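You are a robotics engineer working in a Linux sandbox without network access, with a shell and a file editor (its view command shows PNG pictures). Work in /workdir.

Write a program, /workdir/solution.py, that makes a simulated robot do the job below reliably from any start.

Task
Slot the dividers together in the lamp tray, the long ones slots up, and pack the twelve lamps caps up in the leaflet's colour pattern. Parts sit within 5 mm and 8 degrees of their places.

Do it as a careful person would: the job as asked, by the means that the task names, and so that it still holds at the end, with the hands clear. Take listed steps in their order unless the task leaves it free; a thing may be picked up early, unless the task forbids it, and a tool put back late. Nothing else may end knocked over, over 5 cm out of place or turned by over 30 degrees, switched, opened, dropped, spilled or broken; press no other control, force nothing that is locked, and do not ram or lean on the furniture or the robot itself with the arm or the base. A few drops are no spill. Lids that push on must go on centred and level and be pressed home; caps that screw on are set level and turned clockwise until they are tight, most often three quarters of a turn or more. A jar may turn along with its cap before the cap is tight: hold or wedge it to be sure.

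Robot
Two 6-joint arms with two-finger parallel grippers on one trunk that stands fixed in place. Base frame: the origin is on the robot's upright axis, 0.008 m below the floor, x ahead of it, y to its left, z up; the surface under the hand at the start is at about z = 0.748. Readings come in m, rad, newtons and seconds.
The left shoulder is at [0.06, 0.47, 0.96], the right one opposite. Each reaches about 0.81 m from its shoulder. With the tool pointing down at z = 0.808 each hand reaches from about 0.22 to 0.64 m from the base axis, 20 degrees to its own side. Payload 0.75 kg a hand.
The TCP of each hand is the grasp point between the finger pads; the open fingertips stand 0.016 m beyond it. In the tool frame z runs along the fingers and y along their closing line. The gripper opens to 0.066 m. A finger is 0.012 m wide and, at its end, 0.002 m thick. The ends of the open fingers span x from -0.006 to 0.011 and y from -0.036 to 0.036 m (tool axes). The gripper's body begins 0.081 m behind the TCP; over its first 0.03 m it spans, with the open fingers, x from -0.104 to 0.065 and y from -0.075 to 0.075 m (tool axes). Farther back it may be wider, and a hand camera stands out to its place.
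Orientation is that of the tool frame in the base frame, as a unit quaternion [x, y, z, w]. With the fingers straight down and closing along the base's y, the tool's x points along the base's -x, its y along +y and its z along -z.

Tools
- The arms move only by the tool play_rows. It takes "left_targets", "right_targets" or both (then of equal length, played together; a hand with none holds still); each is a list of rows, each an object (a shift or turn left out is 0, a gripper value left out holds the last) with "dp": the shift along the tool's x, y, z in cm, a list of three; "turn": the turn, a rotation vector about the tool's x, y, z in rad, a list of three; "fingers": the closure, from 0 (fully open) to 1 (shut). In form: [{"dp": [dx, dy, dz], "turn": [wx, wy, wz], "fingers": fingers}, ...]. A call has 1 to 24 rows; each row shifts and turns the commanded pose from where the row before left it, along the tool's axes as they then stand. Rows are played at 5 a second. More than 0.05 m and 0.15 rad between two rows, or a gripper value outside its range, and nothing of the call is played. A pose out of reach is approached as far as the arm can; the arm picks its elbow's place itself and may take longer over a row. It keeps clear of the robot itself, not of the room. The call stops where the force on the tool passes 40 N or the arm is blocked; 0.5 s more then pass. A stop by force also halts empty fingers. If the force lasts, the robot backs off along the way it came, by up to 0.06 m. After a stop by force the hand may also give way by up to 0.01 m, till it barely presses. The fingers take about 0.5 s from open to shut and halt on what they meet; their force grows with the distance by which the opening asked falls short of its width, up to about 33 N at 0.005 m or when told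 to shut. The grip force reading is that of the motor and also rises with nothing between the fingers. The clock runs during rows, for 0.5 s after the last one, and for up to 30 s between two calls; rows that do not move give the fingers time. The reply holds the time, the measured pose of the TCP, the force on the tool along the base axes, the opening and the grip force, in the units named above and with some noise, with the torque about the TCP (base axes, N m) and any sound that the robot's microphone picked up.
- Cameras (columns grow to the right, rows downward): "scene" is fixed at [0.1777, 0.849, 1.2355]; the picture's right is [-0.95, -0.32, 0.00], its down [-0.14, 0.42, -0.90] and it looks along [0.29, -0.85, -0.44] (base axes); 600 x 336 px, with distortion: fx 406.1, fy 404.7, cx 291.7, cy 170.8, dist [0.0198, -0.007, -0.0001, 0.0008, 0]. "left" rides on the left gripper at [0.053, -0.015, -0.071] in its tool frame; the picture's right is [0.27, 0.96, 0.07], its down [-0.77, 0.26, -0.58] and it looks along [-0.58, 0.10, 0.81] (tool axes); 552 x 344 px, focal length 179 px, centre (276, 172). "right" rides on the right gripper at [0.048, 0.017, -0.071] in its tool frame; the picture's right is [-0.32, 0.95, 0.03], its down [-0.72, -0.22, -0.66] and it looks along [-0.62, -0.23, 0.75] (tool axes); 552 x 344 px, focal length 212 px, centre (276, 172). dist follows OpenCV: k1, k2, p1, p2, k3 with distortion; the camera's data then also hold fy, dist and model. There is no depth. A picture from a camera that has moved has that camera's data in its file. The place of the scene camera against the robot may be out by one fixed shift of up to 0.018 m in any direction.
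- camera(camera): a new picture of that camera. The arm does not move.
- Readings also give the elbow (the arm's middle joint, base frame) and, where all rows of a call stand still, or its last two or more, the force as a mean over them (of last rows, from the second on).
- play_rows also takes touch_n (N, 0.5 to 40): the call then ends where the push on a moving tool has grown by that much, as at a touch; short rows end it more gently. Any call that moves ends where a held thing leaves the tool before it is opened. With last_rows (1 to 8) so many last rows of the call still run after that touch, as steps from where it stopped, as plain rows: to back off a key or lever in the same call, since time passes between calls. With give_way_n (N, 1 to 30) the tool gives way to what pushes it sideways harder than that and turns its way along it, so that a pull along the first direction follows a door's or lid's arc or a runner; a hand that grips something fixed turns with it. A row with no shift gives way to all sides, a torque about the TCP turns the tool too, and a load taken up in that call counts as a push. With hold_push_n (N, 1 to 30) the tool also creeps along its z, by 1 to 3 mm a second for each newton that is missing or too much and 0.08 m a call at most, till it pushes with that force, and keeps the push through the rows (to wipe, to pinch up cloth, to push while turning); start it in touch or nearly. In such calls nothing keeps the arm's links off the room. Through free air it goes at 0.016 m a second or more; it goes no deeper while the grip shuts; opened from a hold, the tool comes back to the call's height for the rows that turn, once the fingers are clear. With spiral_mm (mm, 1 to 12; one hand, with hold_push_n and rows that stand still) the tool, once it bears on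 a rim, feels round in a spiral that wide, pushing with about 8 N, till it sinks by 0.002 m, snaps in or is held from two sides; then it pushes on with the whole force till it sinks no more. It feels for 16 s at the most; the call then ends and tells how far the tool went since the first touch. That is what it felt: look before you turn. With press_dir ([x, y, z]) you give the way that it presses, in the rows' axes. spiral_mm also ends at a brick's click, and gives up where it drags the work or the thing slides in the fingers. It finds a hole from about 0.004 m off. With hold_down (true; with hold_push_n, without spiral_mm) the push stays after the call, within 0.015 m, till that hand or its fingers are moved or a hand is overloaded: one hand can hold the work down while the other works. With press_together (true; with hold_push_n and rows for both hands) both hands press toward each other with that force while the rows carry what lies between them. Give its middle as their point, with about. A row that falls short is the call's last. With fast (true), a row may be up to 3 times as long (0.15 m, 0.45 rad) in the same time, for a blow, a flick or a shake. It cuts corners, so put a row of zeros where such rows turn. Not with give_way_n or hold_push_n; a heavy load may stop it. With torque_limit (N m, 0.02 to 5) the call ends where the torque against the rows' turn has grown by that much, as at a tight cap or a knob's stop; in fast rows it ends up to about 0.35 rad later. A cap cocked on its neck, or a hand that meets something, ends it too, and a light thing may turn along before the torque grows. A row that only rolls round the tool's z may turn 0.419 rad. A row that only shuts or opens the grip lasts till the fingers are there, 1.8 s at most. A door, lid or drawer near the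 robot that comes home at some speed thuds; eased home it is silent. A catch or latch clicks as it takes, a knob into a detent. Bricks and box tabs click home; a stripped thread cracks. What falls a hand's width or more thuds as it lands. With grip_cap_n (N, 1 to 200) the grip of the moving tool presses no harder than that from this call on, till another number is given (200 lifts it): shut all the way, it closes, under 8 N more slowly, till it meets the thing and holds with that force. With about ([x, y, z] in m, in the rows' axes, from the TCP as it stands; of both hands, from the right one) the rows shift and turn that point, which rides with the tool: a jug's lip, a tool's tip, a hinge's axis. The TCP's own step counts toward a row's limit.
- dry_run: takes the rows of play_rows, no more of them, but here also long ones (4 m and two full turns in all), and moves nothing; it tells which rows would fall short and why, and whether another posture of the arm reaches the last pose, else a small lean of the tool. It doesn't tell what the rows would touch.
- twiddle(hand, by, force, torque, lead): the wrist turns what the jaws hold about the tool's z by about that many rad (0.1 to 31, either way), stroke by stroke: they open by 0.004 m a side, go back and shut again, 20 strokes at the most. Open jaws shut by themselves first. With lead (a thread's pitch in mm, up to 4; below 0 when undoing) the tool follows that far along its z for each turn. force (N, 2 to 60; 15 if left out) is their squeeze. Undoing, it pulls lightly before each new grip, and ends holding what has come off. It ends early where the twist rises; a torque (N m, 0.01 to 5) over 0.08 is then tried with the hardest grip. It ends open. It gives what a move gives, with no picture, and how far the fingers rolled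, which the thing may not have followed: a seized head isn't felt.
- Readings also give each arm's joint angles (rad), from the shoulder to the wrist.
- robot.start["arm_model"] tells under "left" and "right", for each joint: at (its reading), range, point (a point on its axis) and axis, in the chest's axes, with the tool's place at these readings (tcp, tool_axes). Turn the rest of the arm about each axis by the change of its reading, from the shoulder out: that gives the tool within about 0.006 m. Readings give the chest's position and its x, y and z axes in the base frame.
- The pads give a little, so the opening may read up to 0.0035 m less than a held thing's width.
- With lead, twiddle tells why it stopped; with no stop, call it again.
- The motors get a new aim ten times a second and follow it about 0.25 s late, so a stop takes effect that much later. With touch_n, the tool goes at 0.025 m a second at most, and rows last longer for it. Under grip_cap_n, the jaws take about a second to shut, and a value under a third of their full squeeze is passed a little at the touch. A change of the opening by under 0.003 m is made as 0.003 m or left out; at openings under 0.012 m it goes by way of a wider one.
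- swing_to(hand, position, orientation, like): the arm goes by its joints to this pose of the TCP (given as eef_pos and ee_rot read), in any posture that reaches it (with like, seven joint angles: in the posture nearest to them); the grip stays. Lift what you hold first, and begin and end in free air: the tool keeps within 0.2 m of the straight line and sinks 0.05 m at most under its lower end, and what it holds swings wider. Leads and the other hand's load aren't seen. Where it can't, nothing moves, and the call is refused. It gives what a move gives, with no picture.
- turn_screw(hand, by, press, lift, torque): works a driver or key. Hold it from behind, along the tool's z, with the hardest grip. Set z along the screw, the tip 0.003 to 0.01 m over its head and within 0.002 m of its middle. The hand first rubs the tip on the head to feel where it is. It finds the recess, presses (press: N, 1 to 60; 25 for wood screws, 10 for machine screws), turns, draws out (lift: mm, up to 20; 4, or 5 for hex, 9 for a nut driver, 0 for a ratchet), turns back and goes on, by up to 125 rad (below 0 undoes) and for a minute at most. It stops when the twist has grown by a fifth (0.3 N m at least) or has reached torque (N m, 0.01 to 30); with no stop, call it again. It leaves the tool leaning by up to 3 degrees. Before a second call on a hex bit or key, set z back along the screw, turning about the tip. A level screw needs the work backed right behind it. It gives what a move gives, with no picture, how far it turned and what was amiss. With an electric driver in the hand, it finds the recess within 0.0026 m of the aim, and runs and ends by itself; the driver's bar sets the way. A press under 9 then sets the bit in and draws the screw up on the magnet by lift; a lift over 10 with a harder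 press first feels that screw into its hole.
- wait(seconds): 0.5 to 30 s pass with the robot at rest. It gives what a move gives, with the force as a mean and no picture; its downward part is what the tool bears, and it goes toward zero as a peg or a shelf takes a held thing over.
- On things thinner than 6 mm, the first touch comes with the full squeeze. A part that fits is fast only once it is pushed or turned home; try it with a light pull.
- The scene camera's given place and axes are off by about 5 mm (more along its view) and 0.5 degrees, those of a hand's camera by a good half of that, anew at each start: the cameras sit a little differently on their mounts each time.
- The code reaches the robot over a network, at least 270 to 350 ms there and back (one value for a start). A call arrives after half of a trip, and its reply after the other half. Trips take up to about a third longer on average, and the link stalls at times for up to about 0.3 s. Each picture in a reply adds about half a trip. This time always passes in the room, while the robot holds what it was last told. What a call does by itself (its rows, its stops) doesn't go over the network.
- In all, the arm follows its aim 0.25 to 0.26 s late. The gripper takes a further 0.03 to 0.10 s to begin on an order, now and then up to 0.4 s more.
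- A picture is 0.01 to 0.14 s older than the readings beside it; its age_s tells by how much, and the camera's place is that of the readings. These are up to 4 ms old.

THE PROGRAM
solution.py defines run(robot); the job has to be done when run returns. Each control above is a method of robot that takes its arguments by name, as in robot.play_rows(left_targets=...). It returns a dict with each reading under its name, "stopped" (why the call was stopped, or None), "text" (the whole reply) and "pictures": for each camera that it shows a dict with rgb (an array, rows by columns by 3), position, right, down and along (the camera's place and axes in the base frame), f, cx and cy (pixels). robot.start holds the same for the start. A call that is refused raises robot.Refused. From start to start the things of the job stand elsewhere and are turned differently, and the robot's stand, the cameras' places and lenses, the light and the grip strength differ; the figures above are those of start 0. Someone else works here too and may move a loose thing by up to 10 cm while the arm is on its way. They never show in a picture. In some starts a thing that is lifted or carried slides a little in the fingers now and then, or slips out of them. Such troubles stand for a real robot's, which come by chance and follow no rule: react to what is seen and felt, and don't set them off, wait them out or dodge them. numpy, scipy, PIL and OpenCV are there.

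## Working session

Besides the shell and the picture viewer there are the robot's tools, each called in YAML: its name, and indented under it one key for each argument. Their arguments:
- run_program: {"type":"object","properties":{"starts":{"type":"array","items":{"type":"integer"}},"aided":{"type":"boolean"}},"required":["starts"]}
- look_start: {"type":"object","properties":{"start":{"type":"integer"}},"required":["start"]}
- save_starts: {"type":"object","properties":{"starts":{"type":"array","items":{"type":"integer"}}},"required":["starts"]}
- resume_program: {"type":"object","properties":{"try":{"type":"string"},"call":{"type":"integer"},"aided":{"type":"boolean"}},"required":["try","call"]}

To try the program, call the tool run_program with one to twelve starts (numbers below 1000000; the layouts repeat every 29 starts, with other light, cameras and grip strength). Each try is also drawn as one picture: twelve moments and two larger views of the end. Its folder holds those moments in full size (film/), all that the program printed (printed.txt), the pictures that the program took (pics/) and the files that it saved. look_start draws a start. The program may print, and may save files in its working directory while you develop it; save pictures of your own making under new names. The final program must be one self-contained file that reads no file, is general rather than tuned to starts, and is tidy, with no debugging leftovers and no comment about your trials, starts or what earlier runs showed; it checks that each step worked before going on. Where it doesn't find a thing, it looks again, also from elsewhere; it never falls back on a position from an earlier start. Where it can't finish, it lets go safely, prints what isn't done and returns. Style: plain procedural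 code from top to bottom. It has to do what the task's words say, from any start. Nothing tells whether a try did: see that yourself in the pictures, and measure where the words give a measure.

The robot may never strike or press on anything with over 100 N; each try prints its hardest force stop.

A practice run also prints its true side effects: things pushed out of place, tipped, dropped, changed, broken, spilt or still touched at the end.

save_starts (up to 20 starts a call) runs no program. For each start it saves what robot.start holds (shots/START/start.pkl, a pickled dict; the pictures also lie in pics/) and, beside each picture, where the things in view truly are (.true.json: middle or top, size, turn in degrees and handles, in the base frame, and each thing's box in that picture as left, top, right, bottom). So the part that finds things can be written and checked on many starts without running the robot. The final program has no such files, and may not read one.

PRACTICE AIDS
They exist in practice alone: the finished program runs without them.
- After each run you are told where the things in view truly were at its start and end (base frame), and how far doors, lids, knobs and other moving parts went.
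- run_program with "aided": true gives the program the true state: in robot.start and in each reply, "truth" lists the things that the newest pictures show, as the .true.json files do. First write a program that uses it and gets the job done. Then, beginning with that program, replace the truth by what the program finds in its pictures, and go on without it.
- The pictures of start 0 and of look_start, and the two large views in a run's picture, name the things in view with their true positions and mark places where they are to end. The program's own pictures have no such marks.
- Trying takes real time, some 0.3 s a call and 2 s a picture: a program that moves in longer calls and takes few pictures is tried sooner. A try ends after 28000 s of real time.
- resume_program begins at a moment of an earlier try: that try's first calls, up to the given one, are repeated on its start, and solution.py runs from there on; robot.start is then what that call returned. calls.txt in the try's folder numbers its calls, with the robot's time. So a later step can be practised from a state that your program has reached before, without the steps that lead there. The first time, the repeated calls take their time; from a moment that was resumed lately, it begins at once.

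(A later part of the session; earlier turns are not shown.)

View /tmp/l148.png

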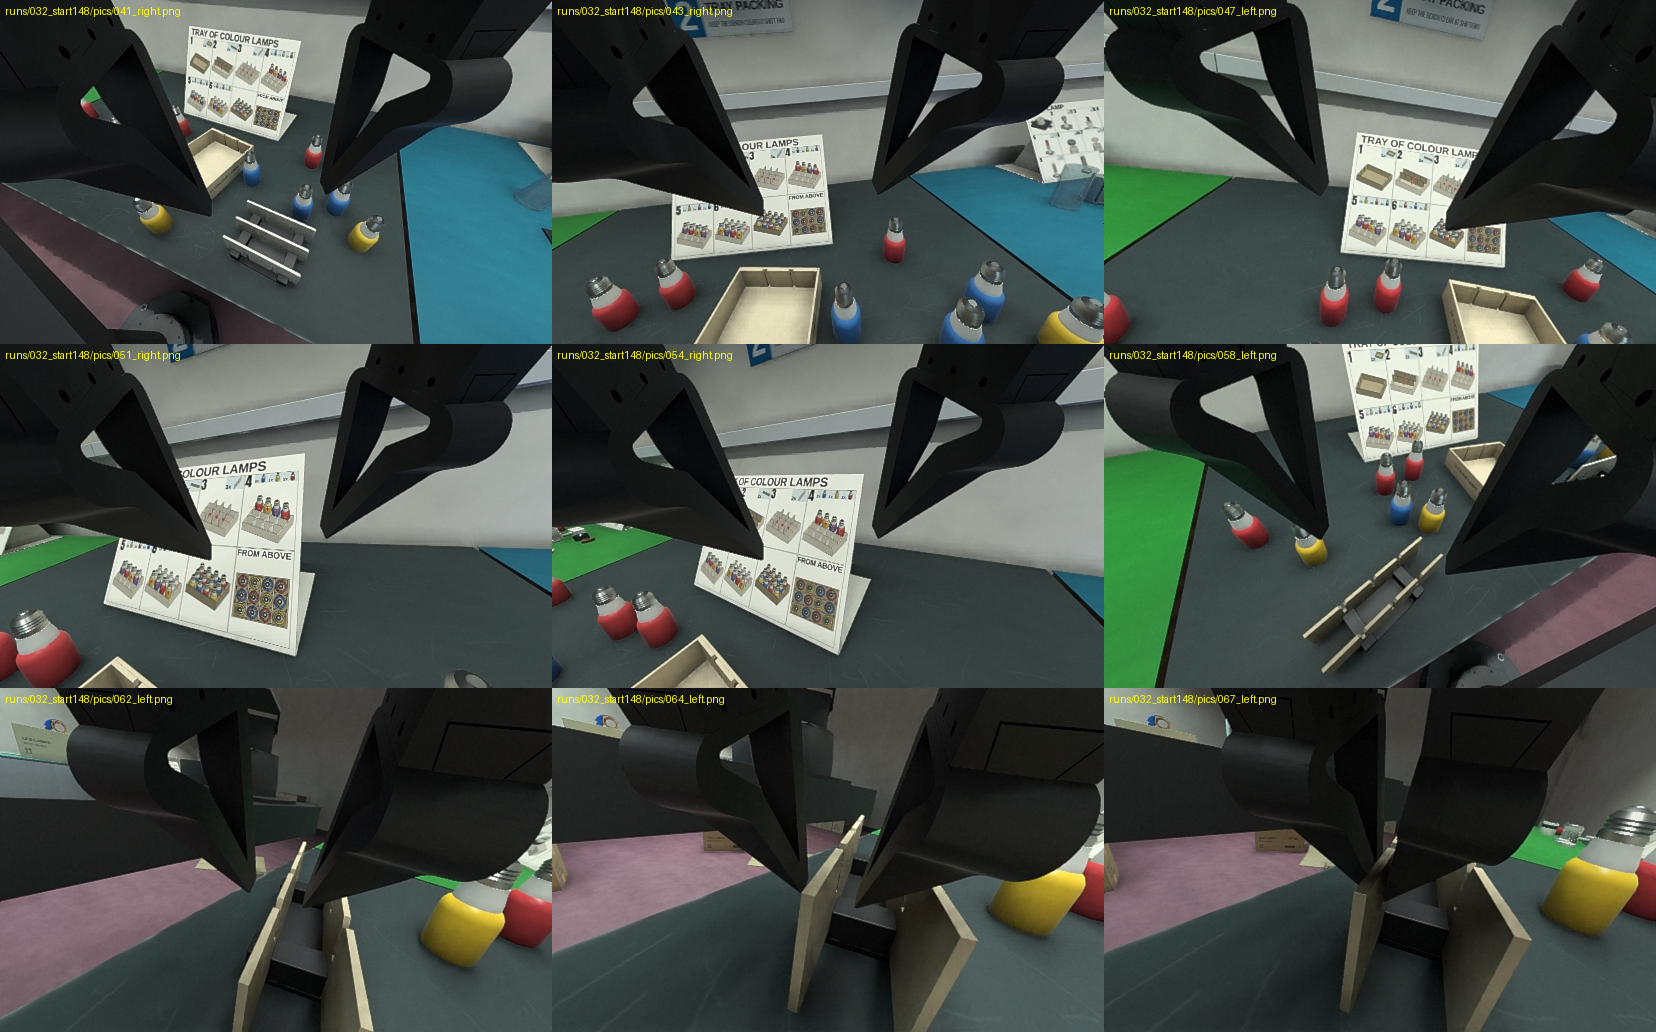

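View /tmp/endb0.png

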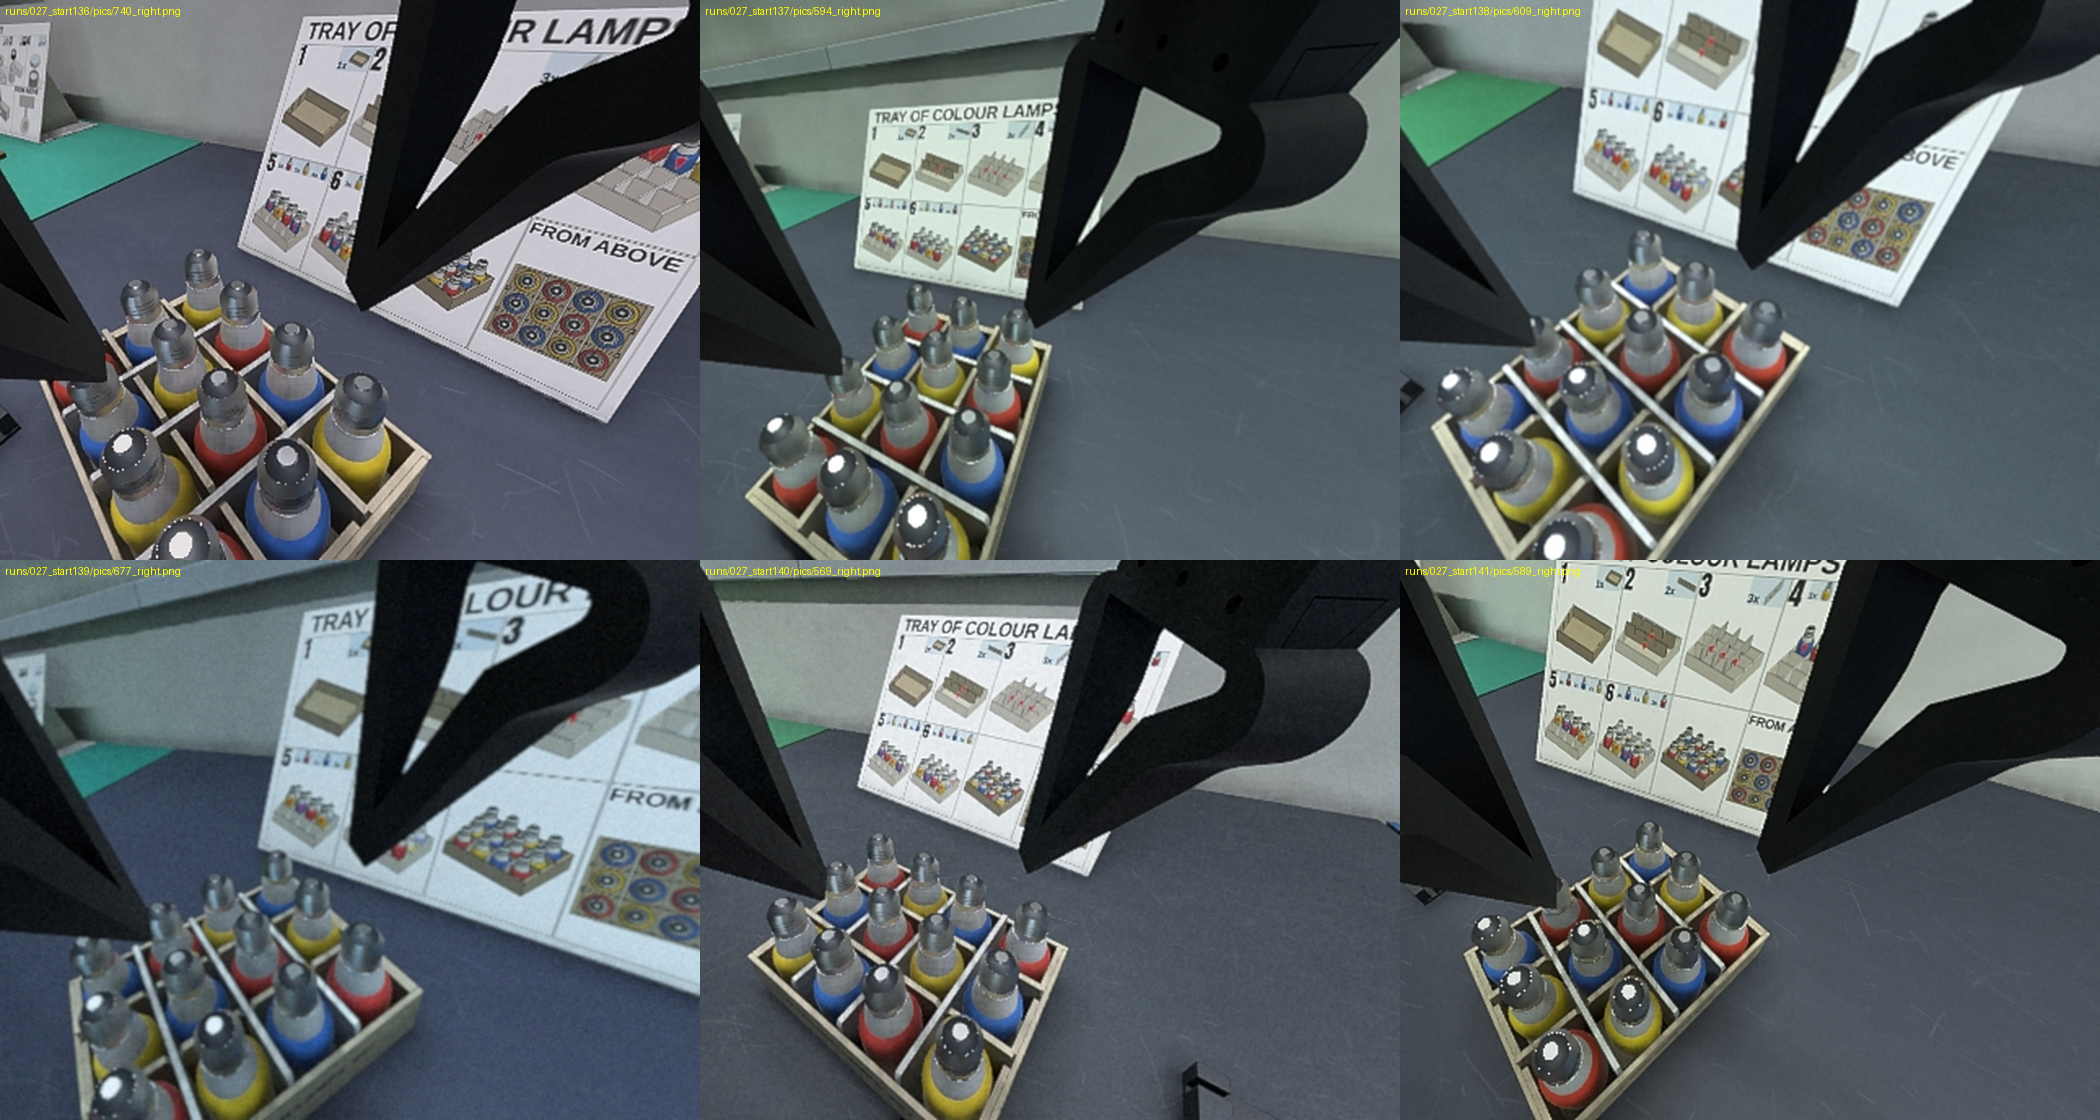

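View /tmp/endb1.png

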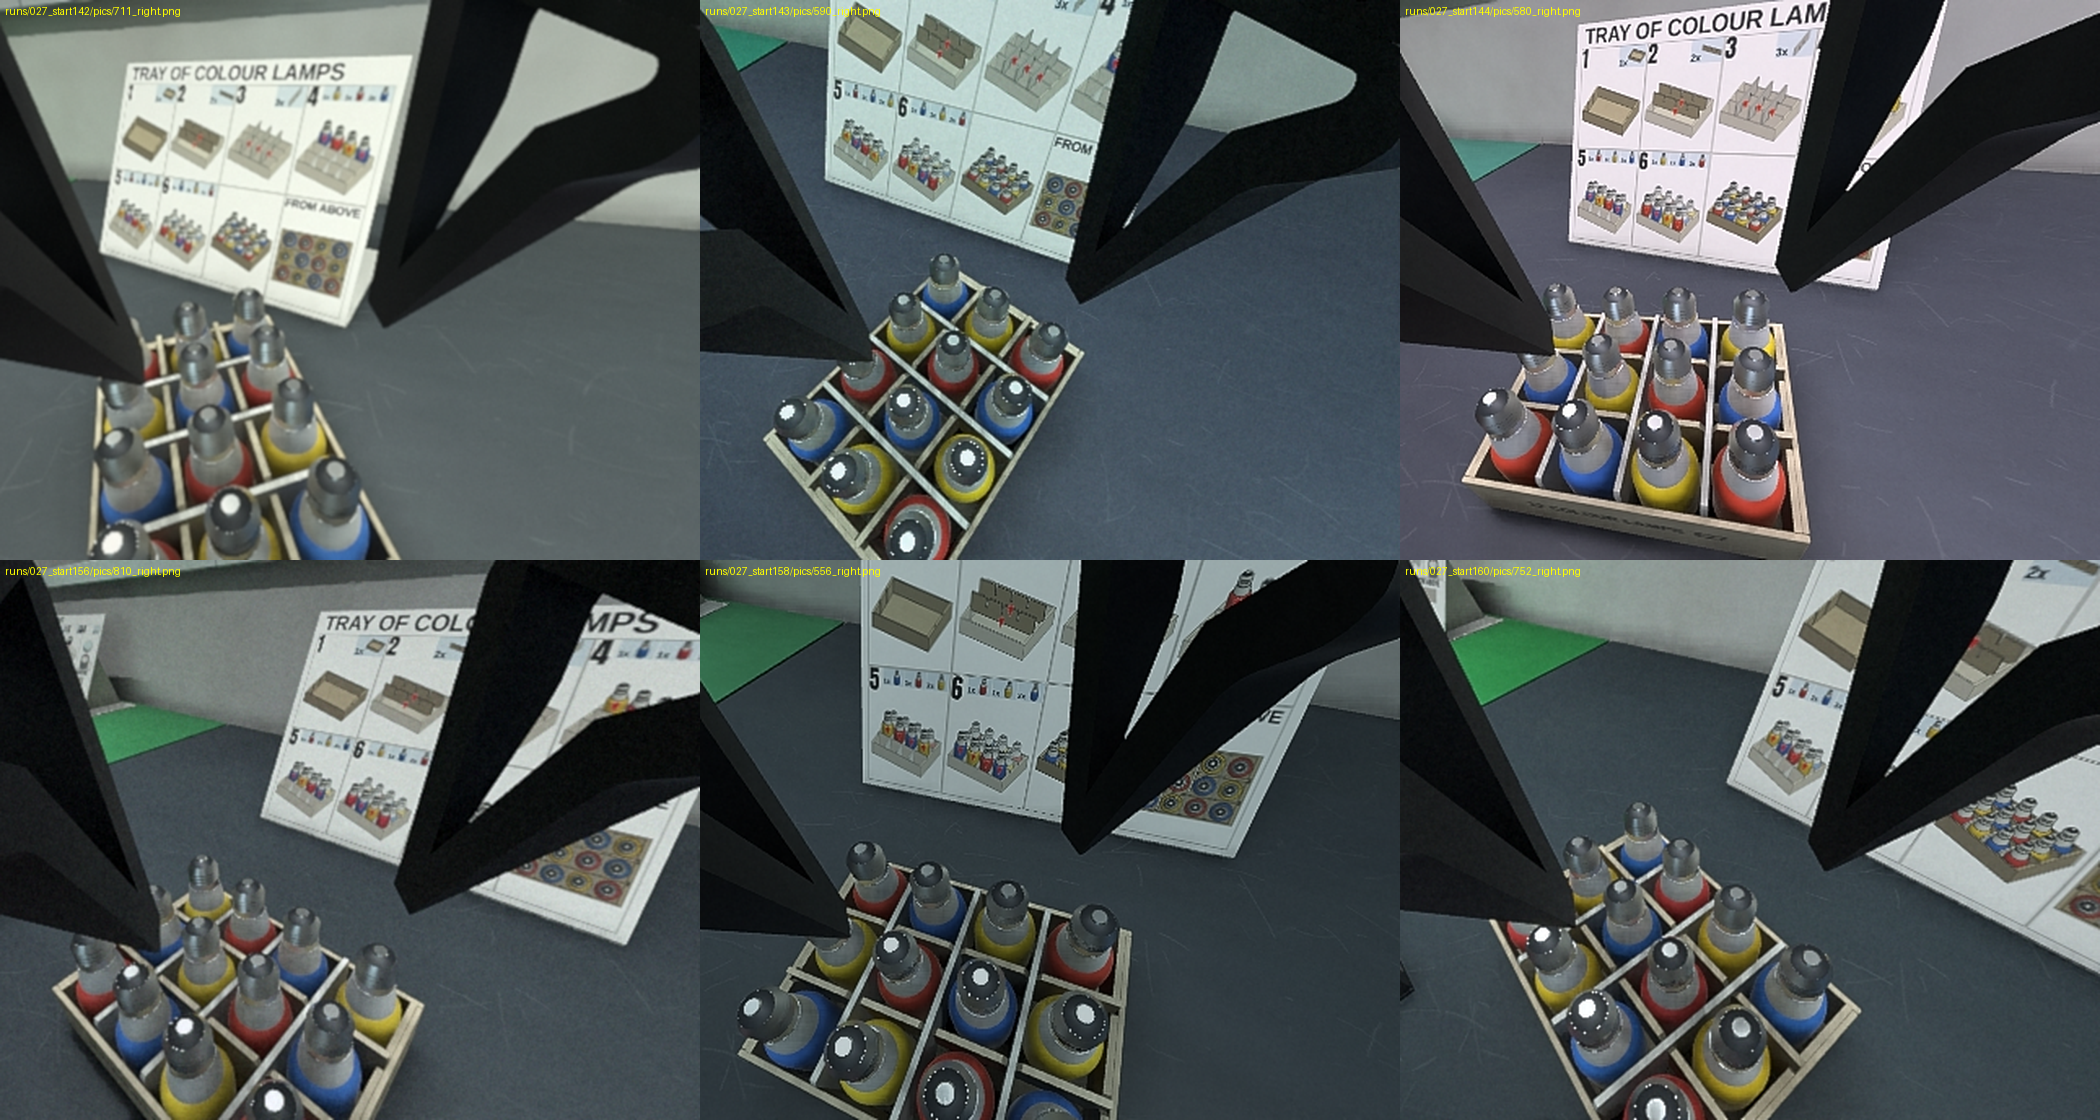

